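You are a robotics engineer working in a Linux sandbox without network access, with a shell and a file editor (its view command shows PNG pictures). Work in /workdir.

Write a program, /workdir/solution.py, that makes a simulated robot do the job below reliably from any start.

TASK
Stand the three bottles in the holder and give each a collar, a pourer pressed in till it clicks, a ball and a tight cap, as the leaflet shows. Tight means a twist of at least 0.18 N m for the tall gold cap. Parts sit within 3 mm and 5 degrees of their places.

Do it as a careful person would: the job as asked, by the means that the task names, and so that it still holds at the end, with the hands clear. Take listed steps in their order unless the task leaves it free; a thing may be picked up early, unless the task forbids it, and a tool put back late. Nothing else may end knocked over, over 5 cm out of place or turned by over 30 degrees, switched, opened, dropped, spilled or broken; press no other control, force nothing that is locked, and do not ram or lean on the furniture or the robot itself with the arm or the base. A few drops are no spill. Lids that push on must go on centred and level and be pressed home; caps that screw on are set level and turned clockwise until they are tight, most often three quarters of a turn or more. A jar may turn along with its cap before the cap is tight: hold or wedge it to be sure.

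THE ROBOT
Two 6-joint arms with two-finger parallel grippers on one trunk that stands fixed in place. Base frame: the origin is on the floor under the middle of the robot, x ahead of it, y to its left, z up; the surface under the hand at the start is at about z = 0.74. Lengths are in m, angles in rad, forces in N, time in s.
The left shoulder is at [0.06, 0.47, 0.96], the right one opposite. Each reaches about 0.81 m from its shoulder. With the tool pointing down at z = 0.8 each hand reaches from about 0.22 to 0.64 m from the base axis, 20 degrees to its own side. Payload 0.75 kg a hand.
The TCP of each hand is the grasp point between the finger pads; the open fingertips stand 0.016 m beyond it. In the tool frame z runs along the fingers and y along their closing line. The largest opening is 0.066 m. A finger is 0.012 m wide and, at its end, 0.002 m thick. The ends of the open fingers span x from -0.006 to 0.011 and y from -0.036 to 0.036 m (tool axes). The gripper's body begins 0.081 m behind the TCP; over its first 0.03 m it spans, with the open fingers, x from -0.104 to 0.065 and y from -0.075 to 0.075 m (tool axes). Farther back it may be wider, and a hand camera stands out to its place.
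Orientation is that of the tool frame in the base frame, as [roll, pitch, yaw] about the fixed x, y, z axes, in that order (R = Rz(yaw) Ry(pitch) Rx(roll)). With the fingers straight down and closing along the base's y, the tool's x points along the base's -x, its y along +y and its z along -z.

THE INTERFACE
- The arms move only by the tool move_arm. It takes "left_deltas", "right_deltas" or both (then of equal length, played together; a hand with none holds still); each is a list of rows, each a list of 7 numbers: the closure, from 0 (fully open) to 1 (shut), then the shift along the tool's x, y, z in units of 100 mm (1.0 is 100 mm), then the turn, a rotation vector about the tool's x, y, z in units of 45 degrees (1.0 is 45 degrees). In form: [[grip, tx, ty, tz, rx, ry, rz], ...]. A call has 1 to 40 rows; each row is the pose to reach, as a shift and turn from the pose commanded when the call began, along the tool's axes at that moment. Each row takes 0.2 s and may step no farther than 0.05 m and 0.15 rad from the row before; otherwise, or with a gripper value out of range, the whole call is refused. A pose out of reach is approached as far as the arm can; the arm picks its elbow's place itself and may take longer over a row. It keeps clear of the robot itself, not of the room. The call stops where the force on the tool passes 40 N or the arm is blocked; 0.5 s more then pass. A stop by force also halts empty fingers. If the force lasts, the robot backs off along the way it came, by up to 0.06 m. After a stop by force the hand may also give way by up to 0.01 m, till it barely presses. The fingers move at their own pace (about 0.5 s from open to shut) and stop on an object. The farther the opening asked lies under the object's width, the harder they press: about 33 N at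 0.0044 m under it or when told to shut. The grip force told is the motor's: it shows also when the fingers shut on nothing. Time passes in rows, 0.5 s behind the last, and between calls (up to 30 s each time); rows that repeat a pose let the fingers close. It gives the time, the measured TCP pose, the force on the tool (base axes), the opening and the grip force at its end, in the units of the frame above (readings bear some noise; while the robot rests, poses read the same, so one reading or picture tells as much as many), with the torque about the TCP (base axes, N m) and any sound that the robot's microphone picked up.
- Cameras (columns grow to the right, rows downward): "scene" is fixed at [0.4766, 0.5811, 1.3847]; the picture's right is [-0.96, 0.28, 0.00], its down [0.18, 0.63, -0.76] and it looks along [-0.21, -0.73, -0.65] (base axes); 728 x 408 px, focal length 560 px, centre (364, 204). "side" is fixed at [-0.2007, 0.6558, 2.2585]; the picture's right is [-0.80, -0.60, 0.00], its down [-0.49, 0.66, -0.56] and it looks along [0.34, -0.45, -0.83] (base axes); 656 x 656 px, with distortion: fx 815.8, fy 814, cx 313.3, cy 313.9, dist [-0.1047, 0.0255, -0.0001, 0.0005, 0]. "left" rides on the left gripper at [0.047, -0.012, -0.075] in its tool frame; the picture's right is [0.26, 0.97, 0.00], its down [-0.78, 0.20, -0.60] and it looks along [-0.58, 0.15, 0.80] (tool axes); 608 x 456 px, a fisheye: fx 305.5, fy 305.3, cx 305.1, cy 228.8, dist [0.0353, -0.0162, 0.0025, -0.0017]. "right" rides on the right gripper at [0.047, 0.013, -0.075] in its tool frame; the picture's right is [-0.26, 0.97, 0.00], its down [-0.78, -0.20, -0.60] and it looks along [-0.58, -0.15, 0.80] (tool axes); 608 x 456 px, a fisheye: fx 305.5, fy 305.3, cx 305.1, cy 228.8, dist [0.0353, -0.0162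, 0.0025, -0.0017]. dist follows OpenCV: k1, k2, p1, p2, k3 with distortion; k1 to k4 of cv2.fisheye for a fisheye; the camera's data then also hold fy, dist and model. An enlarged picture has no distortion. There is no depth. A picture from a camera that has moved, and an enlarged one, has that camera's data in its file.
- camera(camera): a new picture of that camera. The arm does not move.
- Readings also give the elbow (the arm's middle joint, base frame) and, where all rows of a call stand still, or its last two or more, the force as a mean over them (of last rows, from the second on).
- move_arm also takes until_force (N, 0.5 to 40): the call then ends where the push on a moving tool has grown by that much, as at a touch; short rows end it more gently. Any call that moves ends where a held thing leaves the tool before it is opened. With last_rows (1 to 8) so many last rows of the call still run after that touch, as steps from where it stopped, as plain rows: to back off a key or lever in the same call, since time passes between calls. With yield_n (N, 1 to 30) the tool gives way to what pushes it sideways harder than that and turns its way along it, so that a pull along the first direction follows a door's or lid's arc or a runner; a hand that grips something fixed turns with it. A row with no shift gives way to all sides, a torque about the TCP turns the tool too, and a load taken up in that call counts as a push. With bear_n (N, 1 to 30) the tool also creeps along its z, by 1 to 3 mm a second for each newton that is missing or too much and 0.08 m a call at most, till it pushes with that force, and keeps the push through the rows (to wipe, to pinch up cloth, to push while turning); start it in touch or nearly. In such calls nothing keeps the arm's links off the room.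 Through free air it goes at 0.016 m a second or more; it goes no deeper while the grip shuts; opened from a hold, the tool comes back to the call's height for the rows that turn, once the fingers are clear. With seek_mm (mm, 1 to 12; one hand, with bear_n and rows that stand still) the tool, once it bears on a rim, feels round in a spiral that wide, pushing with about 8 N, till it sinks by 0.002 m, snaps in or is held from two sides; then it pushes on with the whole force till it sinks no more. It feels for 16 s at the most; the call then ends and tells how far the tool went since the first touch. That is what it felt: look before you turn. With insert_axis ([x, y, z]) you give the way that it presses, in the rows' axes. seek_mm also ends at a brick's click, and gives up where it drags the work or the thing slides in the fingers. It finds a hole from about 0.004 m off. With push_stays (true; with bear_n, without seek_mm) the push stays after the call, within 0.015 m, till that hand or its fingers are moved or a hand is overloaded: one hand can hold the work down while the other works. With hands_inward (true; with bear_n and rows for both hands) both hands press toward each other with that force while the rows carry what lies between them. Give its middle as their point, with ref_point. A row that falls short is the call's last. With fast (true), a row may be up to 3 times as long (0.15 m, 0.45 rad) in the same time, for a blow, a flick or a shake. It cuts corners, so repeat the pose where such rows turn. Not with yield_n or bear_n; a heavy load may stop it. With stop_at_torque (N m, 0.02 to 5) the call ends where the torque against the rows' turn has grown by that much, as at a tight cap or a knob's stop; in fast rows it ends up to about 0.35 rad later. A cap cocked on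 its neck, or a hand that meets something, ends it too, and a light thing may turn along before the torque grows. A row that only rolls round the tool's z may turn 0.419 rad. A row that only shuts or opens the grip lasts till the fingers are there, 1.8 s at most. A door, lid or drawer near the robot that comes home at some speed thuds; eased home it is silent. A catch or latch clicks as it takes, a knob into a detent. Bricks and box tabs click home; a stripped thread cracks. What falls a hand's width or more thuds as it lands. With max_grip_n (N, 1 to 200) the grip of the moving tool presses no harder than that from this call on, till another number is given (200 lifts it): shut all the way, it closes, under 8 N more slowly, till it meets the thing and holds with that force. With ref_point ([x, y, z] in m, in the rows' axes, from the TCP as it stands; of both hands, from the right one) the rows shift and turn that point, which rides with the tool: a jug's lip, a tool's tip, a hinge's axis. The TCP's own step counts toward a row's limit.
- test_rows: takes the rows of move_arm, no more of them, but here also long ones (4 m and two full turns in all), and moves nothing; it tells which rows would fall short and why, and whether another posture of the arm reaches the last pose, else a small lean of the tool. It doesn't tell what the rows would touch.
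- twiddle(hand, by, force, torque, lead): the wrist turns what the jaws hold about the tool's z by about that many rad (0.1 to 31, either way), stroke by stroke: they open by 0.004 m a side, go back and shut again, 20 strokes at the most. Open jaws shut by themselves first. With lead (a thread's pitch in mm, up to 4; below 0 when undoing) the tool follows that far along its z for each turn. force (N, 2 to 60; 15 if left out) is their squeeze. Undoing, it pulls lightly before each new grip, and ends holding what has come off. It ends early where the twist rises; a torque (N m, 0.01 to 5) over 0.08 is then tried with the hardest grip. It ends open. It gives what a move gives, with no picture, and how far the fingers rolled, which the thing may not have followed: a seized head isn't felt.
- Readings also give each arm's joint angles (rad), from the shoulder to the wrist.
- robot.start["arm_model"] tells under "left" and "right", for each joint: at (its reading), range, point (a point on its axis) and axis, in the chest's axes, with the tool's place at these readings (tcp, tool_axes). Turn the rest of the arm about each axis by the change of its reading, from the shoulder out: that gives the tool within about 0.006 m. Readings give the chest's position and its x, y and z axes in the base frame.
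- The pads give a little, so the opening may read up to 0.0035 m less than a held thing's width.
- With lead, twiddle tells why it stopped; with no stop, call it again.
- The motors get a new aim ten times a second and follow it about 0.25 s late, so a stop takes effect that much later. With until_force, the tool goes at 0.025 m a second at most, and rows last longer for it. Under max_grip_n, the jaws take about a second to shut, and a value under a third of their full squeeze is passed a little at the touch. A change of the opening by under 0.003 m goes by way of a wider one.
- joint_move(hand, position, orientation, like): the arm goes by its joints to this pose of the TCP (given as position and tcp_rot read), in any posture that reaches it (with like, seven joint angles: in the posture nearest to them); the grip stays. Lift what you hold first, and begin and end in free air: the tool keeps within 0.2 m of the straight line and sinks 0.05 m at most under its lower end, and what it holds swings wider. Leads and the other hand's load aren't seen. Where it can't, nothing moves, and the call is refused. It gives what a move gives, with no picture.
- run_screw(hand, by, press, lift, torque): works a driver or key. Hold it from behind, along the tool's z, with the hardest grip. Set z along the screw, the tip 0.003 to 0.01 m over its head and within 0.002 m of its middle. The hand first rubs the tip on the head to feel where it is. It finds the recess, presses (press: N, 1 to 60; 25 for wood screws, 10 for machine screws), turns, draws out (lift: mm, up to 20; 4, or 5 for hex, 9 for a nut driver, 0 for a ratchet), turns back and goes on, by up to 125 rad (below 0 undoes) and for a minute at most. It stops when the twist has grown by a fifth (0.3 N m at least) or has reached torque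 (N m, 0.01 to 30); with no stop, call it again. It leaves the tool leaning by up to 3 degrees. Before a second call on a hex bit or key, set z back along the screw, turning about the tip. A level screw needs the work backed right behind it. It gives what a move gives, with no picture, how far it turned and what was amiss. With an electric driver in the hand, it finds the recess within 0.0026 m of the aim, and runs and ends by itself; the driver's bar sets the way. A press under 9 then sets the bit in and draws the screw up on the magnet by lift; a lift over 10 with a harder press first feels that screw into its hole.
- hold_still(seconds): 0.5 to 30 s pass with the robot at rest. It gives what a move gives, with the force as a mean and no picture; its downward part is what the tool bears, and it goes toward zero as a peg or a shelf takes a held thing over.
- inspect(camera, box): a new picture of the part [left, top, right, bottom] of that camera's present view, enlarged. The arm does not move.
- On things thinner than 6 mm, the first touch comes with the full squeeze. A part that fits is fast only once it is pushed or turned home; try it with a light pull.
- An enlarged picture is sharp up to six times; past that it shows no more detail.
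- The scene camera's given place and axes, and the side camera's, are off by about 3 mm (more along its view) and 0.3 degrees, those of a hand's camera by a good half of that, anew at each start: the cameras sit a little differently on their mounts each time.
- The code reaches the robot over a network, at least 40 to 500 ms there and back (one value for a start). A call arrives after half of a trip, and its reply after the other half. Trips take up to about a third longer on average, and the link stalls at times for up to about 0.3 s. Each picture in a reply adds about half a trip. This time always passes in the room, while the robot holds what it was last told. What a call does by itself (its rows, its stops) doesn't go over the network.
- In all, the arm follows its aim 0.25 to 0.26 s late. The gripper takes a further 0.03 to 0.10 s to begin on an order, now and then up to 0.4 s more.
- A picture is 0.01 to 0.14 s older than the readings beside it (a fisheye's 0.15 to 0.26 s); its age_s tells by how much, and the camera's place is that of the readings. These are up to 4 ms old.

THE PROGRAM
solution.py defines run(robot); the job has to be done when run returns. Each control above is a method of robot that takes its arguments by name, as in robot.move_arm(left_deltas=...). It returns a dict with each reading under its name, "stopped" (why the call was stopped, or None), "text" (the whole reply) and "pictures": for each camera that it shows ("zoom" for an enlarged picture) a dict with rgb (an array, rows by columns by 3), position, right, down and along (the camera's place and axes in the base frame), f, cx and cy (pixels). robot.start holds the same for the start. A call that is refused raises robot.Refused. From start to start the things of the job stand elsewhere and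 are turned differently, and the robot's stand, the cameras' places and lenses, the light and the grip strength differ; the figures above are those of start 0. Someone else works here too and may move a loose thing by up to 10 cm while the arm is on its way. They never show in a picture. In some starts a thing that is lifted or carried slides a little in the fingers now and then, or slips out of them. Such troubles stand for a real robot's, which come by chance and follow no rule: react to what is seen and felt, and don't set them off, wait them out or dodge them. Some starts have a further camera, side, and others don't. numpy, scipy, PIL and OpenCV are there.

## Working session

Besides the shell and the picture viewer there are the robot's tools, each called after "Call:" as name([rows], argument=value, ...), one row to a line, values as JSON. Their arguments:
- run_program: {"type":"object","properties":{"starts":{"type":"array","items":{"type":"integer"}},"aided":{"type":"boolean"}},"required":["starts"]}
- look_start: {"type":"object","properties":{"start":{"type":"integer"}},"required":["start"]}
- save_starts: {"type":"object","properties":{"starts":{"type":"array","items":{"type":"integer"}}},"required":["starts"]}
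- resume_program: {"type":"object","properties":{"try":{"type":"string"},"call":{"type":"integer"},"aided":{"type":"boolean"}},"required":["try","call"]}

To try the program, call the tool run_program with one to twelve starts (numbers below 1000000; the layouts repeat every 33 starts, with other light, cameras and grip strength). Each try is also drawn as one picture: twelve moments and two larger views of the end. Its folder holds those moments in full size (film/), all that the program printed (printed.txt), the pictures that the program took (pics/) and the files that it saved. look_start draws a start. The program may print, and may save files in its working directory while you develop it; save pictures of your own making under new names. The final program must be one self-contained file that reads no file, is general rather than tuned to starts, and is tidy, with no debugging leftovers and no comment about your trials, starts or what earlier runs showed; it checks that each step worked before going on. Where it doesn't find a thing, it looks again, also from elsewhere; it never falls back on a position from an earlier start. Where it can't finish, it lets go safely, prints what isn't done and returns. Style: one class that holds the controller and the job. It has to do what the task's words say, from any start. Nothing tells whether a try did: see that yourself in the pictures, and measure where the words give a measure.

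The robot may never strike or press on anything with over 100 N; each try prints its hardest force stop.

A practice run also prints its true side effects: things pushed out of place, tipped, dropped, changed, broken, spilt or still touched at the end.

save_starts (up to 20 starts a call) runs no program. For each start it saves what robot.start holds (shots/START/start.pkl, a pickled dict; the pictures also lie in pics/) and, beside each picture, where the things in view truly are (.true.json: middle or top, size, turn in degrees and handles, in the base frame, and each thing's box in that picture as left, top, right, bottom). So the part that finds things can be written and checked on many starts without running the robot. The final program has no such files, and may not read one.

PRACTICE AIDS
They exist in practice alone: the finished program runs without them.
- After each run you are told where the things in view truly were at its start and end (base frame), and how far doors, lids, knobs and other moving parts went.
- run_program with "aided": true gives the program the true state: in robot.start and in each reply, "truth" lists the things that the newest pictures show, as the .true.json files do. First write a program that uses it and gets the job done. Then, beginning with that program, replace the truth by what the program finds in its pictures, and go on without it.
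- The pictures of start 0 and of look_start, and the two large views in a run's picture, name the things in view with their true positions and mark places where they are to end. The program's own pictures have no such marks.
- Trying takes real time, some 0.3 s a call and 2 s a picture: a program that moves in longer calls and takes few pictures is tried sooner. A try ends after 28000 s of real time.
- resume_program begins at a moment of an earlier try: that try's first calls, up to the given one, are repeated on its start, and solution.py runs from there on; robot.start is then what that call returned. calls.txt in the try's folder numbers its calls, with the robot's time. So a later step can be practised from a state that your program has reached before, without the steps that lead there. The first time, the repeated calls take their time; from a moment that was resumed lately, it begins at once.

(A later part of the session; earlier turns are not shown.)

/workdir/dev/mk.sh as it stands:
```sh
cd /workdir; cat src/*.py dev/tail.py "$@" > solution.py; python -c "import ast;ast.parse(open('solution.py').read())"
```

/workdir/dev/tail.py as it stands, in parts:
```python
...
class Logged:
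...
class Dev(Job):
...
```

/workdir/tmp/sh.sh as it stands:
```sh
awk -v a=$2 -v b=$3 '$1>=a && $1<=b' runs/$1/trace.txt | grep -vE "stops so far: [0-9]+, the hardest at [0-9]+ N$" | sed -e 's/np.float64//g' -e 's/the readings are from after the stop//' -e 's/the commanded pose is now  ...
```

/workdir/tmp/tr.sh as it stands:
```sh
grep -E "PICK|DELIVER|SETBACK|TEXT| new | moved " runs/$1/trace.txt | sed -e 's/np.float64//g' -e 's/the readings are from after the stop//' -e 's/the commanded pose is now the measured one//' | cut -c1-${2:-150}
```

Call:
run_program(starts=[23,24,25,26,27,28,29,30,31,32])

```text
start 23: the program ran to its end; ended at 1449 s after 745 calls; force stops 4, the hardest at 40 N; side effects: none; picture: runs/041_start23/film.png
truly, at the start (base frame, m): small red bottle middle [0.395, 0.24, 0.815], turned 31.0 degrees; neck collar middle [0.559, -0.326, 0.746], turned 158.0 degrees; valve ball middle [0.255, -0.08, 0.746], turned 150.0 degrees; small red bottle middle [0.501, 0.141, 0.815], turned -178.0 degrees; neck collar middle [0.611, -0.16, 0.746], turned -106.0 degrees; valve ball middle [0.5, 0.035, 0.746], turned 53.0 degrees; small red bottle middle [0.483, 0.334, 0.815], turned 18.0 degrees; neck collar middle [0.53, -0.407, 0.746], turned -126.0 degrees; valve ball middle [0.404, 0.063, 0.752], turned 73.0 degrees; pourer middle [0.309, -0.039, 0.753], turned 25.0 degrees; tall gold cap middle [0.549, 0.043, 0.759], turned -47.0 degrees; pourer middle [0.369, -0.392, 0.753], turned -36.0 degrees; tall gold cap middle [0.537, -0.229, 0.759], turned 28.0 degrees; pourer middle [0.442, -0.426, 0.753], turned 149.0 degrees; tall gold cap middle [0.651, -0.353, 0.759], turned 115.0 degrees; ball rest middle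 [0.535, -0.08, 0.744], turned -90.0 degrees
truly, at the end (base frame, m): small red bottle middle [0.298, 0.237, 0.815], turned -18.0 degrees; neck collar middle [0.559, -0.326, 0.746], turned 158.0 degrees; valve ball middle [0.255, -0.08, 0.746], turned 150.0 degrees; small red bottle middle [0.508, 0.24, 0.815], turned -145.0 degrees; neck collar middle [0.611, -0.16, 0.746], turned -106.0 degrees; valve ball middle [0.298, 0.116, 0.746], turned 44.0 degrees; small red bottle middle [0.41, -0.05, 0.821], turned -164.0 degrees; neck collar middle [0.53, -0.407, 0.746], turned -126.0 degrees; valve ball middle [0.404, 0.063, 0.752], turned 73.0 degrees; pourer middle [0.309, -0.039, 0.753], turned 25.0 degrees; tall gold cap middle [0.549, 0.043, 0.759], turned -47.0 degrees; pourer middle [0.369, -0.392, 0.753], turned -36.0 degrees; tall gold cap middle [0.537, -0.229, 0.759], turned 28.0 degrees; pourer middle [0.442, -0.426, 0.753], turned 149.0 degrees; tall gold cap middle [0.651, -0.353, 0.759], turned 115.0 degrees
Trying again: the right arm was stopped: stopped in row 4 (right hand): the force on the tool passed its limit at 40 N (the readings are from after the stop); the commanded pose is now the measured one.
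Trying again: the right arm was stopped: stopped in row 5 (right hand): the force on the tool passed its limit at 40 N (the readings are from after the stop); the commanded pose is now the measured one.
Trying again: something is in the way of the right hand.
Trying again: something is in the way of the right hand.
Trying again: the right arm was stopped: stopped in row 3 (right hand): the force on the tool passed its limit at 40 N (the readings are from after the stop); the commanded pose is now the measured one.
Trying again: the right arm was stopped: stopped in row 4 (right hand): the force on the tool passed its limit at 40 N (the readings are from after the stop); the commanded pose is now the measured one.
Trying again: a ring is not empty.
Trying again: a ring is not empty.
Trying again: a ring is not empty.
Trying again: a ring is not empty.
Trying again: a ring is not empty.
Trying again: the left arm was stopped: stopped in row 3 (left hand): the held thing left the tool; the commanded pose is now the measured one.
Trying again: a ring is not empty.
Trying again: a ring is not empty.
Trying again: a ring is not empty.
Trying again: a ring is not empty.
Trying again: a ring is not empty.
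Trying again: a ring is not empty.
Trying again: a ring is not empty.
Trying again: a ring is not empty.
Trying again: a ring is not empty.
Trying again: a ring is not empty.
Trying again: a ring is not empty.
Trying again: a ring is not empty.
Trying again: a ring is not empty.
Trying again: a ring is not empty.
Trying again: a ring is not empty.
Trying again: the left arm was stopped: stopped in row 7 (left hand): the held thing left the tool; the commanded pose is now the measured one.
Trying again: a ring is not empty.
Trying again: a ring is not empty.
Trying again: a ring is not empty.
Trying again: a ring is not empty.
Trying again: a ring is not empty.
Trying again: a ring is not empty.
Trying again: a ring is not empty.
Trying again: a ring is not empty.
Trying again: a ring is not empty.
Trying again: a ring is not empty.
Trying again: a ring is not empty.
Trying again: a ring is not empty.
Not done: place 1 lacks its bottle, collar, pourer, ball, cap; place 2 lacks its collar, pourer, ball, cap; place 3 lacks its bottle, collar, pourer, ball, cap.

start 24: the program ran to its end; ended at 1143 s after 601 calls; force stops 0; side effects: none; picture: runs/041_start24/film.png
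truly, at the start (base frame, m): small red bottle middle [0.419, 0.288, 0.815], turned -136.0 degrees; neck collar middle [0.314, -0.283, 0.746], turned -155.0 degrees; valve ball middle [0.568, 0.004, 0.746], turned -143.0 degrees; small red bottle middle [0.444, 0.169, 0.815], turned 27.0 degrees; neck collar middle [0.416, -0.425, 0.746], turned -59.0 degrees; valve ball middle [0.452, 0.05, 0.746], turned 129.0 degrees; small red bottle middle [0.304, -0.115, 0.815], turned -7.0 degrees; neck collar middle [0.342, -0.454, 0.746], turned -58.0 degrees; valve ball middle [0.501, 0.045, 0.746], turned 176.0 degrees; pourer middle [0.379, -0.21, 0.753], turned -3.0 degrees; tall gold cap middle [0.377, -0.077, 0.759], turned -156.0 degrees; pourer middle [0.411, -0.611, 0.753], turned 53.0 degrees; tall gold cap middle [0.621, -0.383, 0.759], turned 148.0 degrees; pourer middle [0.534, -0.298, 0.753], turned 68.0 degrees; tall gold cap middle [0.557, -0.525, 0.759], turned -169.0 degrees; ball rest middle [0.585, -0.18, 0.744], turned -90.0 degrees
truly, at the end (base frame, m): small red bottle middle [0.459, -0.242, 0.821], turned 5.0 degrees; neck collar middle [0.46, -0.151, 0.872], turned 27.0 degrees; valve ball middle [0.461, -0.151, 0.906], turned 121.0 degrees; small red bottle middle [0.461, -0.058, 0.821], turned -170.0 degrees; neck collar middle [0.46, -0.242, 0.872], turned 139.0 degrees; valve ball middle [0.461, -0.059, 0.906], turned -76.0 degrees; small red bottle middle [0.46, -0.151, 0.821], turned 167.0 degrees; neck collar middle [0.461, -0.058, 0.872], turned 98.0 degrees; valve ball middle [0.459, -0.242, 0.906], turned -40.0 degrees; pourer middle [0.461, -0.058, 0.898], turned 178.0 degrees; tall gold cap middle [0.46, -0.151, 0.898], turned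 179.0 degrees; pourer middle [0.459, -0.242, 0.898], turned -76.0 degrees; tall gold cap middle [0.461, -0.058, 0.898], turned 179.0 degrees; pourer middle [0.46, -0.151, 0.898], turned -89.0 degrees; tall gold cap middle [0.459, -0.242, 0.898], turned -135.0 degrees
Trying again: a cap is not where it was.
Trying again: a cap has moved.
All three bottles are finished.

start 25: the program ran to its end; ended at 928 s after 505 calls; force stops 0; side effects: none; picture: runs/041_start25/film.png
truly, at the start (base frame, m): small red bottle middle [0.417, 0.123, 0.815], turned -34.0 degrees; neck collar middle [0.377, -0.539, 0.746], turned -141.0 degrees; valve ball middle [0.437, -0.067, 0.746], turned -53.0 degrees; small red bottle middle [0.28, -0.028, 0.815], turned 132.0 degrees; neck collar middle [0.544, -0.356, 0.746], turned -171.0 degrees; valve ball middle [0.537, -0.253, 0.746], turned 101.0 degrees; small red bottle middle [0.269, 0.245, 0.815], turned 104.0 degrees; neck collar middle [0.254, -0.228, 0.746], turned 97.0 degrees; valve ball middle [0.516, -0.039, 0.746], turned -103.0 degrees; pourer middle [0.426, -0.617, 0.753], turned -175.0 degrees; tall gold cap middle [0.557, -0.423, 0.759], turned 20.0 degrees; pourer middle [0.454, -0.476, 0.753], turned 176.0 degrees; tall gold cap middle [0.43, -0.387, 0.759], turned -1.0 degrees; pourer middle [0.215, -0.327, 0.753], turned 124.0 degrees; tall gold cap middle [0.366, -0.391, 0.759], turned -80.0 degrees; ball rest middle [0.485, -0.18, 0.744], turned -90.0 degrees
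truly, at the end (base frame, m): small red bottle middle [0.36, -0.15, 0.821], turned -31.0 degrees; neck collar middle [0.36, -0.058, 0.872], turned 105.0 degrees; valve ball middle [0.359, -0.242, 0.906], turned 61.0 degrees; small red bottle middle [0.36, -0.243, 0.821], turned -76.0 degrees; neck collar middle [0.36, -0.243, 0.872], turned 31.0 degrees; valve ball middle [0.36, -0.149, 0.906], turned -73.0 degrees; small red bottle middle [0.36, -0.059, 0.821], turned -101.0 degrees; neck collar middle [0.36, -0.151, 0.872], turned -112.0 degrees; pourer middle [0.36, -0.243, 0.898], turned 67.0 degrees; tall gold cap middle [0.36, -0.15, 0.898], turned 42.0 degrees; pourer middle [0.36, -0.15, 0.898], turned 39.0 degrees; tall gold cap middle [0.36, -0.059, 0.898], turned 25.0 degrees; pourer middle [0.36, -0.059, 0.898], turned -42.0 degrees; tall gold cap middle [0.36, -0.243, 0.898], turned -65.0 degrees
All three bottles are finished.

start 26: the program ran to its end; ended at 941 s after 498 calls; force stops 0; side effects: none; picture: runs/041_start26/film.png
truly, at the start (base frame, m): small red bottle middle [0.295, 0.019, 0.815], turned 91.0 degrees; neck collar middle [0.311, -0.125, 0.746], turned -50.0 degrees; valve ball middle [0.59, -0.038, 0.746], turned -45.0 degrees; small red bottle middle [0.419, 0.04, 0.815], turned -177.0 degrees; neck collar middle [0.367, -0.648, 0.746], turned -94.0 degrees; valve ball middle [0.572, -0.083, 0.746], turned 154.0 degrees; small red bottle middle [0.527, 0.133, 0.815], turned 54.0 degrees; neck collar middle [0.416, -0.505, 0.746], turned 143.0 degrees; valve ball middle [0.33, -0.433, 0.746], turned -92.0 degrees; pourer middle [0.24, -0.259, 0.753], turned -149.0 degrees; tall gold cap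 middle [0.656, -0.53, 0.759], turned -37.0 degrees; pourer middle [0.33, -0.274, 0.753], turned 40.0 degrees; tall gold cap middle [0.543, -0.369, 0.759], turned 149.0 degrees; pourer middle [0.257, -0.441, 0.753], turned 31.0 degrees; tall gold cap middle [0.474, -0.261, 0.759], turned 79.0 degrees; ball rest middle [0.535, -0.23, 0.744], turned -90.0 degrees
truly, at the end (base frame, m): small red bottle middle [0.41, -0.2, 0.821], turned -115.0 degrees; neck collar middle [0.41, -0.109, 0.872], turned 114.0 degrees; valve ball middle [0.41, -0.108, 0.906], turned -119.0 degrees; small red bottle middle [0.411, -0.292, 0.821], turned -23.0 degrees; neck collar middle [0.41, -0.291, 0.872], turned 149.0 degrees; valve ball middle [0.41, -0.2, 0.906], turned -9.0 degrees; small red bottle middle [0.41, -0.108, 0.821], turned -138.0 degrees; neck collar middle [0.41, -0.199, 0.872], turned 4.0 degrees; valve ball middle [0.41, -0.292, 0.906], turned 164.0 degrees; pourer middle [0.411, -0.292, 0.898], turned 14.0 degrees; tall gold cap middle [0.41, -0.108, 0.898], turned 4.0 degrees; pourer middle [0.41, -0.108, 0.898], turned -133.0 degrees; tall gold cap middle [0.411, -0.292, 0.898], turned 164.0 degrees; pourer middle [0.41, -0.2, 0.898], turned -116.0 degrees; tall gold cap middle [0.41, -0.2, 0.898], turned 87.0 degrees
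All three bottles are finished.

start 27: the program ran to its end; ended at 2046 s after 805 calls; force stops 20, the hardest at 44 N; side effects: none; picture: runs/041_start27/film.png
truly, at the start (base frame, m): small red bottle middle [0.582, 0.198, 0.815], turned -122.0 degrees; neck collar middle [0.317, -0.07, 0.746], turned 154.0 degrees; valve ball middle [0.513, -0.017, 0.746], turned -2.0 degrees; small red bottle middle [0.474, 0.134, 0.815], turned -135.0 degrees; neck collar middle [0.43, -0.31, 0.746], turned -55.0 degrees; valve ball middle [0.235, -0.115, 0.746], turned 65.0 degrees; small red bottle middle [0.417, 0.265, 0.815], turned 64.0 degrees; neck collar middle [0.568, -0.438, 0.746], turned -92.0 degrees; valve ball middle [0.411, -0.032, 0.752], turned -98.0 degrees; pourer middle [0.465, -0.198, 0.753], turned 112.0 degrees; tall gold cap middle [0.492, -0.448, 0.759], turned 24.0 degrees; pourer middle [0.539, -0.244, 0.753], turned -146.0 degrees; tall gold cap middle [0.328, -0.284, 0.759], turned -119.0 degrees; pourer middle [0.303, -0.218, 0.753], turned 144.0 degrees; tall gold cap middle [0.595, -0.076, 0.759], turned -114.0 degrees; ball rest middle [0.535, -0.13, 0.744], turned -90.0 degrees
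truly, at the end (base frame, m): small red bottle middle [0.297, 0.031, 0.815], turned 135.0 degrees; neck collar middle [0.317, -0.07, 0.746], turned 154.0 degrees; valve ball middle [0.51, -0.344, 0.746], turned -46.0 degrees; small red bottle middle [0.41, -0.1, 0.821], turned 176.0 degrees; neck collar middle [0.43, -0.31, 0.746], turned -55.0 degrees; valve ball middle [0.235, -0.115, 0.746], turned 65.0 degrees; small red bottle middle [0.41, -0.193, 0.821], turned -40.0 degrees; neck collar middle [0.568, -0.438, 0.746], turned -92.0 degrees; valve ball middle [0.41, -0.032, 0.752], turned -97.0 degrees; pourer middle [0.381, -0.429, 0.753], turned 81.0 degrees; tall gold cap middle [0.492, -0.448, 0.759], turned 24.0 degrees; pourer middle [0.539, -0.244, 0.753], turned -146.0 degrees; tall gold cap middle [0.328, -0.284, 0.759], turned -119.0 degrees; pourer middle [0.303, -0.218, 0.753], turned 144.0 degrees; tall gold cap middle [0.595, -0.076, 0.759], turned -114.0 degrees
s now the measured one.
Trying again: the left arm was stopped: stopped in row 2 (left hand): the force on the tool passed its limit at 40 N (the readings are from after the stop); the commanded pose is now the measured one.
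Trying again: something is in the way of the left hand.
Trying again: the left arm was stopped: stopped in row 2 (left hand): the force on the tool passed its limit at 44 N (the readings are from after the stop); the commanded pose is now the measured one.
Trying again: the left arm was stopped: stopped in row 5 (left hand): the force on the tool passed its limit at 40 N (the readings are from after the stop); the commanded pose is now the measured one.
Trying again: the left arm was stopped: stopped in row 2 (left hand): the force on the tool passed its limit at 40 N (the readings are from after the stop); the commanded pose is now the measured one.
Trying again: the left arm was stopped: stopped in row 5 (left hand): the force on the tool passed its limit at 40 N (the readings are from after the stop); the commanded pose is now the measured one.
Trying again: the left arm was stopped: stopped in row 2 (left hand): the force on the tool passed its limit at 40 N (the readings are from after the stop); the commanded pose is now the measured one.
Trying again: the left arm was stopped: stopped in row 2 (left hand): the force on the tool passed its limit at 40 N (the readings are from after the stop); the commanded pose is now the measured one.
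Trying again: the left arm was stopped: stopped in row 5 (left hand): the force on the tool passed its limit at 40 N (the readings are from after the stop); the commanded pose is now the measured one.
Trying again: the left arm was stopped: stopped in row 5 (left hand): the force on the tool passed its limit at 40 N (the readings are from after the stop); the commanded pose is now the measured one.
Trying again: something is in the way of the left hand.
Trying again: the left arm was stopped: stopped in row 2 (left hand): the force on the tool passed its limit at 40 N (the readings are from after the stop); the commanded pose is now the measured one.
Trying again: the left arm was stopped: stopped in row 2 (left hand): the force on the tool passed its limit at 41 N (the readings are from after the stop); the commanded pose is now the measured one.
Not done: place 1 lacks its collar, pourer, ball, cap; place 2 lacks its collar, pourer, ball, cap; place 3 lacks its bottle, collar, pourer, ball, cap.

start 28: the program ran to its end; ended at 976 s after 511 calls; force stops 0; side effects: none; picture: runs/041_start28/film.png
truly, at the start (base frame, m): small red bottle middle [0.273, 0.301, 0.815], turned -6.0 degrees; neck collar middle [0.237, -0.107, 0.746], turned 6.0 degrees; valve ball middle [0.292, 0.227, 0.746], turned -83.0 degrees; small red bottle middle [0.489, 0.233, 0.815], turned -141.0 degrees; neck collar middle [0.284, -0.403, 0.746], turned -79.0 degrees; valve ball middle [0.345, -0.011, 0.752], turned 139.0 degrees; small red bottle middle [0.466, 0.071, 0.815], turned -56.0 degrees; neck collar middle [0.416, -0.481, 0.746], turned 89.0 degrees; valve ball middle [0.552, -0.077, 0.746], turned -68.0 degrees; pourer middle [0.419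, -0.361, 0.753], turned 178.0 degrees; tall gold cap middle [0.541, -0.436, 0.759], turned 27.0 degrees; pourer middle [0.327, -0.481, 0.753], turned 90.0 degrees; tall gold cap middle [0.483, -0.401, 0.759], turned 83.0 degrees; pourer middle [0.42, -0.117, 0.753], turned 151.0 degrees; tall gold cap middle [0.273, -0.25, 0.759], turned -110.0 degrees; ball rest middle [0.485, -0.13, 0.744], turned -90.0 degrees
truly, at the end (base frame, m): small red bottle middle [0.36, -0.1, 0.821], turned -102.0 degrees; neck collar middle [0.359, -0.1, 0.872], turned 168.0 degrees; valve ball middle [0.361, -0.008, 0.906], turned 73.0 degrees; small red bottle middle [0.36, -0.008, 0.821], turned -30.0 degrees; neck collar middle [0.36, -0.193, 0.872], turned 142.0 degrees; valve ball middle [0.359, -0.1, 0.906], turned -53.0 degrees; small red bottle middle [0.36, -0.193, 0.821], turned 85.0 degrees; neck collar middle [0.36, -0.008, 0.872], turned -32.0 degrees; valve ball middle [0.36, -0.192, 0.906], turned 143.0 degrees; pourer middle [0.36, -0.008, 0.898], turned 29.0 degrees; tall gold cap middle [0.36, -0.008, 0.898], turned -32.0 degrees; pourer middle [0.36, -0.193, 0.898], turned -59.0 degrees; tall gold cap middle [0.36, -0.1, 0.898], turned 107.0 degrees; pourer middle [0.36, -0.1, 0.898], turned -58.0 degrees; tall gold cap middle [0.36, -0.193, 0.898], turned -119.0 degrees
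Trying again: a pourer is not seen together with its bottle.
All three bottles are finished.

start 29: the program ran to its end; ended at 958 s after 513 calls; force stops 0; side effects: none; picture: runs/041_start29/film.png
truly, at the start (base frame, m): small red bottle middle [0.267, 0.065, 0.815], turned 98.0 degrees; neck collar middle [0.373, -0.343, 0.746], turned -74.0 degrees; valve ball middle [0.571, 0.19, 0.746], turned -50.0 degrees; small red bottle middle [0.443, 0.19, 0.815], turned -74.0 degrees; neck collar middle [0.495, -0.537, 0.746], turned -84.0 degrees; valve ball middle [0.264, -0.103, 0.746], turned 102.0 degrees; small red bottle middle [0.529, 0.053, 0.815], turned -75.0 degrees; neck collar middle [0.564, -0.302, 0.746], turned -76.0 degrees; valve ball middle [0.262, -0.357, 0.746], turned -124.0 degrees; pourer middle [0.499, -0.325, 0.753], turned -59.0 degrees; tall gold cap middle [0.31, -0.117, 0.759], turned -18.0 degrees; pourer middle [0.552, -0.433, 0.753], turned -51.0 degrees; tall gold cap middle [0.611, -0.213, 0.759], turned 76.0 degrees; pourer middle [0.63, -0.333, 0.753], turned 140.0 degrees; tall gold cap middle [0.25, -0.195, 0.759], turned 175.0 degrees; ball rest middle [0.535, -0.13, 0.744], turned -90.0 degrees
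truly, at the end (base frame, m): small red bottle middle [0.411, -0.192, 0.821], turned -114.0 degrees; neck collar middle [0.41, -0.099, 0.872], turned 112.0 degrees; valve ball middle [0.411, -0.009, 0.906], turned 148.0 degrees; small red bottle middle [0.41, -0.009, 0.821], turned -29.0 degrees; neck collar middle [0.411, -0.192, 0.872], turned 143.0 degrees; valve ball middle [0.411, -0.099, 0.906], turned -144.0 degrees; small red bottle middle [0.41, -0.1, 0.821], turned 113.0 degrees; neck collar middle [0.411, -0.009, 0.872], turned 121.0 degrees; pourer middle [0.41, -0.1, 0.898], turned 141.0 degrees; tall gold cap middle [0.41, -0.1, 0.898], turned -51.0 degrees; pourer middle [0.411, -0.192, 0.898], turned 158.0 degrees; tall gold cap middle [0.411, -0.192, 0.898], turned 78.0 degrees; pourer middle [0.41, -0.009, 0.898], turned 15.0 degrees; tall gold cap middle [0.41, -0.009, 0.898], turned 142.0 degrees
Trying again: a collar is not where it was.
Trying again: a collar has moved.
All three bottles are finished.

start 30: the program ran to its end; ended at 1195 s after 569 calls; force stops 0; side effects: none; picture: runs/041_start30/film.png
truly, at the start (base frame, m): small red bottle middle [0.233, 0.042, 0.815], turned 36.0 degrees; neck collar middle [0.215, -0.322, 0.746], turned -123.0 degrees; valve ball middle [0.218, -0.226, 0.746], turned 163.0 degrees; small red bottle middle [0.483, 0.071, 0.815], turned 4.0 degrees; neck collar middle [0.223, -0.168, 0.746], turned 131.0 degrees; valve ball middle [0.306, -0.273, 0.746], turned -86.0 degrees; small red bottle middle [0.245, -0.06, 0.815], turned 146.0 degrees; neck collar middle [0.403, -0.494, 0.746], turned 34.0 degrees; valve ball middle [0.422, 0.033, 0.746], turned 95.0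 degrees; pourer middle [0.427, -0.037, 0.753], turned 117.0 degrees; tall gold cap middle [0.459, -0.356, 0.759], turned -152.0 degrees; pourer middle [0.297, -0.184, 0.753], turned -69.0 degrees; tall gold cap middle [0.381, -0.367, 0.759], turned -154.0 degrees; pourer middle [0.222, -0.398, 0.753], turned 2.0 degrees; tall gold cap middle [0.537, -0.51, 0.759], turned -12.0 degrees; ball rest middle [0.485, -0.18, 0.744], turned -90.0 degrees
truly, at the end (base frame, m): small red bottle middle [0.36, -0.242, 0.821], turned -179.0 degrees; neck collar middle [0.359, -0.059, 0.872], turned 71.0 degrees; valve ball middle [0.361, -0.151, 0.906], turned -94.0 degrees; small red bottle middle [0.36, -0.059, 0.821], turned 168.0 degrees; neck collar middle [0.36, -0.15, 0.872], turned -57.0 degrees; valve ball middle [0.36, -0.242, 0.906], turned 16.0 degrees; small red bottle middle [0.36, -0.151, 0.821], turned -54.0 degrees; neck collar middle [0.36, -0.242, 0.872], turned -115.0 degrees; valve ball middle [0.361, -0.059, 0.906], turned -123.0 degrees; pourer middle [0.36, -0.059, 0.898], turned -66.0 degrees; tall gold cap middle [0.36, -0.059, 0.898], turned -128.0 degrees; pourer middle [0.36, -0.151, 0.898], turned 111.0 degrees; tall gold cap middle [0.36, -0.242, 0.898], turned -150.0 degrees; pourer middle [0.36, -0.242, 0.898], turned -164.0 degrees; tall gold cap middle [0.36, -0.151, 0.898], turned 32.0 degrees
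All three bottles are finished.

start 31: the program ran to its end; ended at 1091 s after 559 calls; force stops 0; side effects: none; picture: runs/041_start31/film.png
truly, at the start (base frame, m): small red bottle middle [0.661, 0.424, 0.815], turned 25.0 degrees; neck collar middle [0.278, 0.075, 0.746], turned -145.0 degrees; valve ball middle [0.509, 0.253, 0.746], turned -32.0 degrees; small red bottle middle [0.267, 0.159, 0.815], turned 119.0 degrees; neck collar middle [0.569, -0.303, 0.746], turned 79.0 degrees; valve ball middle [0.541, 0.423, 0.746], turned -85.0 degrees; small red bottle middle [0.441, 0.342, 0.815], turned -175.0 degrees; neck collar middle [0.275, -0.283, 0.746], turned -53.0 degrees; valve ball middle [0.588, 0.178, 0.746], turned -105.0 degrees; pourer middle [0.368, -0.101, 0.753], turned 42.0 degrees; tall gold cap middle [0.482, -0.06, 0.759], turned 105.0 degrees; pourer middle [0.515, -0.142, 0.753], turned 55.0 degrees; tall gold cap middle [0.443, -0.301, 0.759], turned 106.0 degrees; pourer middle [0.463, 0.046, 0.753], turned 95.0 degrees; tall gold cap middle [0.247, -0.042, 0.759], turned 44.0 degrees; ball rest middle [0.535, 0.07, 0.744], turned -90.0 degrees
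truly, at the end (base frame, m): small red bottle middle [0.409, 0.009, 0.821], turned 150.0 degrees; neck collar middle [0.409, 0.192, 0.872], turned 45.0 degrees; valve ball middle [0.409, 0.193, 0.906], turned 121.0 degrees; small red bottle middle [0.41, 0.1, 0.821], turned -48.0 degrees; neck collar middle [0.41, 0.009, 0.872], turned -83.0 degrees; valve ball middle [0.41, 0.1, 0.906], turned 28.0 degrees; small red bottle middle [0.409, 0.192, 0.821], turned -24.0 degrees; neck collar middle [0.41, 0.099, 0.872], turned 88.0 degrees; valve ball middle [0.409, 0.008, 0.906], turned 14.0 degrees; pourer middle [0.409, 0.009, 0.898], turned 84.0 degrees; tall gold cap middle [0.41, 0.1, 0.898], turned 89.0 degrees; pourer middle [0.41, 0.1, 0.898], turned 51.0 degrees; tall gold cap middle [0.409, 0.009, 0.898], turned -110.0 degrees; pourer middle [0.409, 0.192, 0.898], turned -72.0 degrees; tall gold cap middle [0.409, 0.192, 0.898], turned 47.0 degrees
Trying again: a pourer is not seen together with its bottle.
Trying again: a pourer is not seen together with its bottle.
Trying again: a pourer is not seen together with its bottle.
All three bottles are finished.

start 32: the program ran to its end; ended at 1151 s after 534 calls; force stops 0; side effects: none; picture: runs/041_start32/film.png
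truly, at the start (base frame, m): small red bottle middle [0.57, 0.007, 0.815], turned -173.0 degrees; neck collar middle [0.575, -0.301, 0.746], turned -79.0 degrees; valve ball middle [0.414, -0.233, 0.752], turned -66.0 degrees; small red bottle middle [0.301, -0.18, 0.815], turned 58.0 degrees; neck collar middle [0.344, -0.356, 0.746], turned 148.0 degrees; valve ball middle [0.614, -0.106, 0.746], turned 130.0 degrees; small red bottle middle [0.472, 0.166, 0.815], turned -16.0 degrees; neck collar middle [0.42, -0.404, 0.746], turned -43.0 degrees; valve ball middle [0.376, -0.102, 0.752], turned 25.0 degrees; pourer middle [0.56, -0.466, 0.753], turned 101.0 degrees; tall gold cap middle [0.472, -0.141, 0.759], turned -107.0 degrees; pourer middle [0.546, -0.52, 0.753], turned -135.0 degrees; tall gold cap middle [0.348, -0.529, 0.759], turned -139.0 degrees; pourer middle [0.653, -0.364, 0.753], turned -100.0 degrees; tall gold cap middle [0.593, -0.228, 0.759], turned 12.0 degrees; ball rest middle [0.535, -0.18, 0.744], turned -90.0 degrees
truly, at the end (base frame, m): small red bottle middle [0.41, -0.151, 0.821], turned -41.0 degrees; neck collar middle [0.41, -0.242, 0.872], turned 110.0 degrees; valve ball middle [0.411, -0.151, 0.906], turned 110.0 degrees; small red bottle middle [0.41, -0.242, 0.821], turned -141.0 degrees; neck collar middle [0.41, -0.058, 0.872], turned -2.0 degrees; valve ball middle [0.409, -0.059, 0.906], turned -88.0 degrees; small red bottle middle [0.41, -0.058, 0.821], turned 34.0 degrees; neck collar middle [0.41, -0.15, 0.872], turned 154.0 degrees; valve ball middle [0.409, -0.243, 0.906], turned 152.0 degrees; pourer middle [0.41, -0.058, 0.898], turned -29.0 degrees; tall gold cap middle [0.41, -0.151, 0.898], turned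 -117.0 degrees; pourer middle [0.41, -0.151, 0.898], turned 87.0 degrees; tall gold cap middle [0.41, -0.242, 0.898], turned -101.0 degrees; pourer middle [0.41, -0.242, 0.898], turned 109.0 degrees; tall gold cap middle [0.41, -0.058, 0.898], turned 35.0 degrees
Trying again: something is in the way of the right hand.
All three bottles are finished.
```

```bash
cd /workdir; cat > dev/exp7.py <<'EOF'
class Short(Dev):
    n=0
    def trace(s,what,*a):
        s.n+=what=='SETBACK'; Dev.trace(s,what,*a)
    def advance(s):
        if s.n>=5 or s.rings and sum(len(r.stack) for r in s.rings)>=3: return False
        return Dev.advance(s)
def run(robot):
    Short(Logged(robot)).run()
EOF
sh dev/mk.sh dev/exp7.py
```

```text
(no output)
```

Call:
run_program(starts=[23,27], aided=true)

```text
start 23: the program ran to its end; ended at 361 s after 167 calls; force stops 1, the hardest at 40 N; side effects: none; picture: runs/042_start23/film.png
truly, at the start (base frame, m): small red bottle middle [0.395, 0.24, 0.815], turned 31.0 degrees; neck collar middle [0.559, -0.326, 0.746], turned 158.0 degrees; valve ball middle [0.255, -0.08, 0.746], turned 150.0 degrees; small red bottle middle [0.501, 0.141, 0.815], turned -178.0 degrees; neck collar middle [0.611, -0.16, 0.746], turned -106.0 degrees; valve ball middle [0.5, 0.035, 0.746], turned 53.0 degrees; small red bottle middle [0.483, 0.334, 0.815], turned 18.0 degrees; neck collar middle [0.53, -0.407, 0.746], turned -126.0 degrees; valve ball middle [0.404, 0.063, 0.752], turned 73.0 degrees; pourer middle [0.309, -0.039, 0.753], turned 25.0 degrees; tall gold cap middle [0.549, 0.043, 0.759], turned -47.0 degrees; pourer middle [0.369, -0.392, 0.753], turned -36.0 degrees; tall gold cap middle [0.537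, -0.229, 0.759], turned 28.0 degrees; pourer middle [0.442, -0.426, 0.753], turned 149.0 degrees; tall gold cap middle [0.651, -0.353, 0.759], turned 115.0 degrees; ball rest middle [0.535, -0.08, 0.744], turned -90.0 degrees
truly, at the end (base frame, m): small red bottle middle [0.41, -0.142, 0.821], turned 151.0 degrees; neck collar middle [0.559, -0.326, 0.746], turned 158.0 degrees; valve ball middle [0.255, -0.08, 0.746], turned 150.0 degrees; small red bottle middle [0.41, -0.05, 0.821], turned 95.0 degrees; neck collar middle [0.611, -0.16, 0.746], turned -106.0 degrees; valve ball middle [0.467, -0.303, 0.746], turned 32.0 degrees; small red bottle middle [0.41, 0.042, 0.821], turned -62.0 degrees; neck collar middle [0.53, -0.407, 0.746], turned -126.0 degrees; valve ball middle [0.342, -0.306, 0.746], turned 61.0 degrees; pourer middle [0.309, -0.039, 0.753], turned 25.0 degrees; tall gold cap middle [0.549, 0.043, 0.759], turned -47.0 degrees; pourer middle [0.369, -0.392, 0.753], turned -36.0 degrees; tall gold cap middle [0.537, -0.229, 0.759], turned 28.0 degrees; pourer middle [0.442, -0.426, 0.753], turned 149.0 degrees; tall gold cap middle [0.651, -0.353, 0.759], turned 115.0 degrees
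Trying again: the right arm was stopped: stopped in row 2 (right hand): the force on the tool passed its limit at 40 N (the readings are from after the stop); the commanded pose is now the measured one.
Trying again: something is in the way of the right hand.
Not done: place 1 lacks its collar, pourer, ball, cap; place 2 lacks its collar, pourer, ball, cap; place 3 lacks its collar, pourer, ball, cap.

start 27: the program ran to its end; ended at 323 s after 162 calls; force stops 0; side effects: none; picture: runs/042_start27/film.png
truly, at the start (base frame, m): small red bottle middle [0.582, 0.198, 0.815], turned -122.0 degrees; neck collar middle [0.317, -0.07, 0.746], turned 154.0 degrees; valve ball middle [0.513, -0.017, 0.746], turned -2.0 degrees; small red bottle middle [0.474, 0.134, 0.815], turned -135.0 degrees; neck collar middle [0.43, -0.31, 0.746], turned -55.0 degrees; valve ball middle [0.235, -0.115, 0.746], turned 65.0 degrees; small red bottle middle [0.417, 0.265, 0.815], turned 64.0 degrees; neck collar middle [0.568, -0.438, 0.746], turned -92.0 degrees; valve ball middle [0.411, -0.032, 0.752], turned -98.0 degrees; pourer middle [0.465, -0.198, 0.753], turned 112.0 degrees; tall gold cap middle [0.492, -0.448, 0.759], turned 24.0 degrees; pourer middle [0.539, -0.244, 0.753], turned -146.0 degrees; tall gold cap middle [0.328, -0.284, 0.759], turned -119.0 degrees; pourer middle [0.303, -0.218, 0.753], turned 144.0 degrees; tall gold cap middle [0.595, -0.076, 0.759], turned -114.0 degrees; ball rest middle [0.535, -0.13, 0.744], turned -90.0 degrees
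truly, at the end (base frame, m): small red bottle middle [0.582, 0.198, 0.815], turned -122.0 degrees; neck collar middle [0.317, -0.07, 0.746], turned 154.0 degrees; valve ball middle [0.513, -0.017, 0.746], turned -2.0 degrees; small red bottle middle [0.474, 0.134, 0.815], turned -135.0 degrees; neck collar middle [0.43, -0.31, 0.746], turned -55.0 degrees; valve ball middle [0.235, -0.115, 0.746], turned 65.0 degrees; small red bottle middle [0.417, 0.265, 0.815], turned 64.0 degrees; neck collar middle [0.568, -0.438, 0.746], turned -92.0 degrees; valve ball middle [0.411, -0.032, 0.752], turned -98.0 degrees; pourer middle [0.465, -0.198, 0.753], turned 112.0 degrees; tall gold cap middle [0.492, -0.448, 0.759], turned 24.0 degrees; pourer middle [0.539, -0.244, 0.753], turned -146.0 degrees; tall gold cap middle [0.328, -0.284, 0.759], turned -119.0 degrees; pourer middle [0.303, -0.218, 0.753], turned 144.0 degrees; tall gold cap middle [0.595, -0.076, 0.759], turned -114.0 degrees
Trying again: a ball had to be rolled out from between the rings.
Trying again: a ball had to be rolled out from between the rings.
Trying again: a ball had to be rolled out from between the rings.
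Trying again: a ball had to be rolled out from between the rings.
Trying again: a ball had to be rolled out from between the rings.
Not done: place 1 lacks its bottle, collar, pourer, ball, cap; place 2 lacks its bottle, collar, pourer, ball, cap; place 3 lacks its bottle, collar, pourer, ball, cap.
```

```bash
cd /workdir && sh tmp/tr.sh 042_start23 140 | head -14; a=$(grep -m1 -E "PICK .* ball \[ ?0.40" runs/042_start23/trace.txt | cut -d' ' -f1); sh tmp/sh.sh 042_start23 $a $((a+36)) 110 | grep -v -E "route|plan|TEXT|PICK" | sed -E 's/^([0-9]+) [0-9/]+/\1/'
```

```text
19 44/69 PICK right ball [0.407 0.065 0.74 ] [0. 0. 1.] lean 0.56 az 100 cost 23.9 ball [ 0.344 -0.304  0.74 ] [0. 0. 1.]
22 83/114 PICK right ball [0.406 0.068 0.746] [0. 0. 1.] lean 0.7 az 100 cost 25.7 ball [ 0.47  -0.304  0.74 ] [0. 0. 1.]
27 100/136 TEXT move_arm stopped in row 2 (right hand): the force on the tool passed its limit at 40 N (); 
27 100/136 SETBACK the right arm was stopped: stopped in row 2 (right hand): the force on the tool passed its limit at 40 N (); 
29 103/150 PICK right ball [0.407 0.068 0.747] [0. 0. 1.] lean 0.7 az 100 cost 23.2 ball [ 0.47  -0.304  0.74 ] [0. 0. 1.]
34 120/170 SETBACK something is in the way of the right hand
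35 122/183 PICK right ball [0.407 0.066 0.749] [0. 0. 1.] lean -0.52 az 280 cost 15.3 ball [ 0.344 -0.304  0.74 ] [0. 0. 1.]
47 155/219 DELIVER right ball ball [ 0.344 -0.304  0.74 ] az -90
58 168/249 PICK right ball [0.505 0.037 0.74 ] [0. 0. 1.] lean 0.56 az 60 cost 7.5 ball [ 0.47  -0.304  0.74 ] [0. 0. 1.]
68 196/279 DELIVER right ball ball [ 0.47  -0.304  0.74 ] az 40
79 208/301 PICK left bottle [0.487 0.337 0.74 ] [0. 0. 1.] lean 0.0 az 320 cost 1.0 ring [0.412 0.044 0.746] [0. 0. 1.]
86 224/320 DELIVER left bottle ring [0.412 0.044 0.746] az -120
100 245/353 PICK left bottle [0.505 0.143 0.74 ] [0. 0. 1.] lean -0.35 az 230 cost 3.7 ring [ 0.413 -0.048  0.746] [0. 0. 1.]
111 258/368 DELIVER left bottle ring [ 0.413 -0.048  0.746] az 140
19 group ring [ 0.413 -0.048 0.746] 5 0.6815401348151161
19 group ring [0.414 0.044 0.746] 4 0.7029918655711161
19 group collar [ 0.615 -0.16 0.74 ] 4 0.7927216641312264
19 group ring [ 0.413 -0.141 0.746] 4 0.6490673941998397
19 group pourer [ 0.312 -0.037 0.74 ] 5 0.46884915271885397
19 group cap [ 0.54 -0.229 0.74 ] 3 0.6426893306947756
19 group collar [ 0.532 -0.408 0.74 ] 3 0.6994160312551242
19 group ball [0.407 0.065 0.74 ] 3 0.45703849619232356
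19 group cap [0.553 0.044 0.74 ] 3 0.7031158353147047
19 group pourer [ 0.444 -0.428 0.74 ] 3 0.4778199006313842
19 group collar [ 0.562 -0.327 0.74 ] 3 0.759656054377064
19 group cap [ 0.655 -0.354 0.74 ] 2 0.7601433693584952
19 group bottle [0.505 0.143 0.74 ] 3 0.445001406567547
19 group bottle [0.487 0.337 0.74 ] 3 0.3790288596393245
19 group ball [0.505 0.037 0.74 ] 3 0.3310434342762693
19 group ball [ 0.259 -0.071 0.74 ] 2 0.37589274291024477
19 group pourer [ 0.37 -0.393 0.74 ] 1 0.46413273016725015
19 group bottle [0.399 0.242 0.74 ] 1 0.41922229817745144
20 follow l miss [-1. -3. 5. -1. -2. -1.] .-+.-. F [9.2, 2.9, 7.2] w 0.0659
21 follow r miss [-1. 5. -7. -1. 4. 1.] .+++-- F [2.5, 1.1, 4.3] w 0.0255
22 spot ball [0.407 0.065 0.74 ] d [-1. 3.2 5.8] score 0.62 share 1.00 col 1.00
22 spot ring [0.414 0.044 0.746] d [-0.6 0.4 2.5] score 0.75 share 0.80 col 0.52
23 follow r miss [-2. -1. -4. 7. 2. -1.] .+.+-- F [-7.3, -8.6, 5.7] w 0.0255
24 spot ball [0.406 0.068 0.746] d [ 0.1 -0.3 1. ] score 0.65 share 1.00 col 1.00
24 spot ring [0.413 0.044 0.746] d [0. 0.6 2.4] score 0.76 share 0.82 col 0.58
24 settle [1.2 1.5 0. ]
25 follow r miss [ 5. 23. 2. 8. -17. -12.] .+.+-- F [-18.3, -26.2, 17.7] w 0.0237
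26 spot ball [0.406 0.069 0.746] d [ 0.3 -0.4 0.8] score 0.56 share 1.00 col 0.98
26 settle [ -2.8 0.1 -17.1]
27 SETBACK the right arm was stopped: stopped in row 2 (right hand): the force on the tool passed its 
28 follow r miss [-1. 17. 3. -0. 6. -2.] .---++ F [1.0, 1.3, -8.0] w 0.0251
30 follow r miss [-2. 2. 1. 6. -1. -4.] .+.+-- F [3.0, 2.0, 5.4] w 0.0251
31 spot ball [0.407 0.068 0.747] d [ 0.4 -2.2 1.8] score 0.64 share 1.00 col 1.00
31 spot ring [0.413 0.045 0.746] d [ 0.2 -0.8 2.6] score 0.73 share 0.82 col 0.57
31 settle [ 0.8 -1.1 0. ]
32 follow r miss [ 3. 22. -3. -2. -9. -1.] .+.+-- F [-16.3, -22.1, 15.9] w 0.0239
33 spot ball [0.407 0.068 0.748] d [ 0.1 -2. 1.5] score 0.62 share 1.00 col 0.96
33 settle [ -1.9 -2.7 -15.8]
34 follow r miss [ 2. 22. 4. -1. -11. -0.] .+..-- F [1.8, -6.0, 18.0] w 0.023
34 SETBACK something is in the way of the right hand
35 follow r miss [-2. -3. -3. -3. 6. 4.] .-.-++ F [13.9, 15.1, -9.1] w 0.0251
37 follow r miss [ 1. 3. -5. 0. 3. 3.] .+++-- F [5.0, 5.6, 4.8] w 0.0251
38 spot ball [0.407 0.066 0.749] d [-0.5 -0.9 1.8] score 0.61 share 1.00 col 0.96
38 spot ring [0.413 0.046 0.746] d [-0.7 -2.1 2.4] score 0.73 share 0.45 col 0.53
38 settle [-1.4 -0.2 0. ]
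39 follow r miss [ 1. 1. -2. -2. 3. 6.] .+-+-- F [-6.3, -8.8, 5.7] w 0.0251
40 spot ball [0.406 0.065 0.749] d [-0.6 0.2 -5.4] score 0.78 share 1.00 col 1.00
40 settle [-0.7 0.4 -6.9]
41 follow r miss [ 3. 6. -5. -5. 5. 8.] ++..-- F [-1.5, -3.7, 6.3] w 0.0251
41 settle [-1.7 0. -2.5]
42 follow r miss [ 3. 4. -3. -5. 4. 7.] .+..++ F [-6.3, -9.3, 7.8] w 0.0251
42 settle [-1.7 0. -2. ]
43 follow r miss [ 2. 1. 3. -0. -2. 0.] ...-.+ F [-4.0, -8.4, 7.6] w 0.0249
43 settle [-1.8 -0. -2. ]
44 follow r miss [ 3. 1. 4. -1. -1. -2.] ....-. F [14.0, 12.5, 10.4] w 0.0245
44 settle [-2. -0.2 -2. ]
45 follow r miss [ 3. 2. 2. -5. 0. 1.] .....- F [-4.4, -9.5, 11.2] w 0.0244
45 settle [-2. -0.1 -2. ]
47 follow r miss [-4. -4. -9. 4. -2. -5.] .-.-++ F [0.5, -0.3, -9.3] w 0.0118
47 DELIVER right ball ball [ 0.344 -0.304 0.74 ] az -90
48 follow r miss [ -5. -2. -0. 3. 3. -12.] .++.-. F [3.0, 1.4, 6.7] w 0.0118
49 held ball mid [ 6.1 -0.4 12.5] axis [-0.002 0.003 -1. ] score 0.65 share 0.60
50 follow r miss [ -5. 4. -0. -0. -3. -13.] -++--- F [2.4, 3.8, 5.4] w 0.0118
50 settle [ 0.9 -1.5 -2.2]
51 follow r miss [-1. -3. -1. -1. -1. -8.] -+..-- F [-1.4, -0.1, 5.4] w 0.0118
51 settle [1.4 0.2 1.1]
52 follow r miss [ 0. -1. -1. -2. -2. -5.] ...--+ F [-0.6, -0.2, 6.9] w 0.0118
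52 settle [0.8 0.4 1.4]
53 TRUE [('ball', [0.341, -0.306, 0.752], 61.0, 47, [0.741, 0.763])]
54 follow r miss [ 0. 3. -0. 2. -1. -2.] .+..-. F [-7.5, -4.1, 10.5] w 0.0118
54 lower [ 0.4 -0.1 -5.7] left -0.2
```

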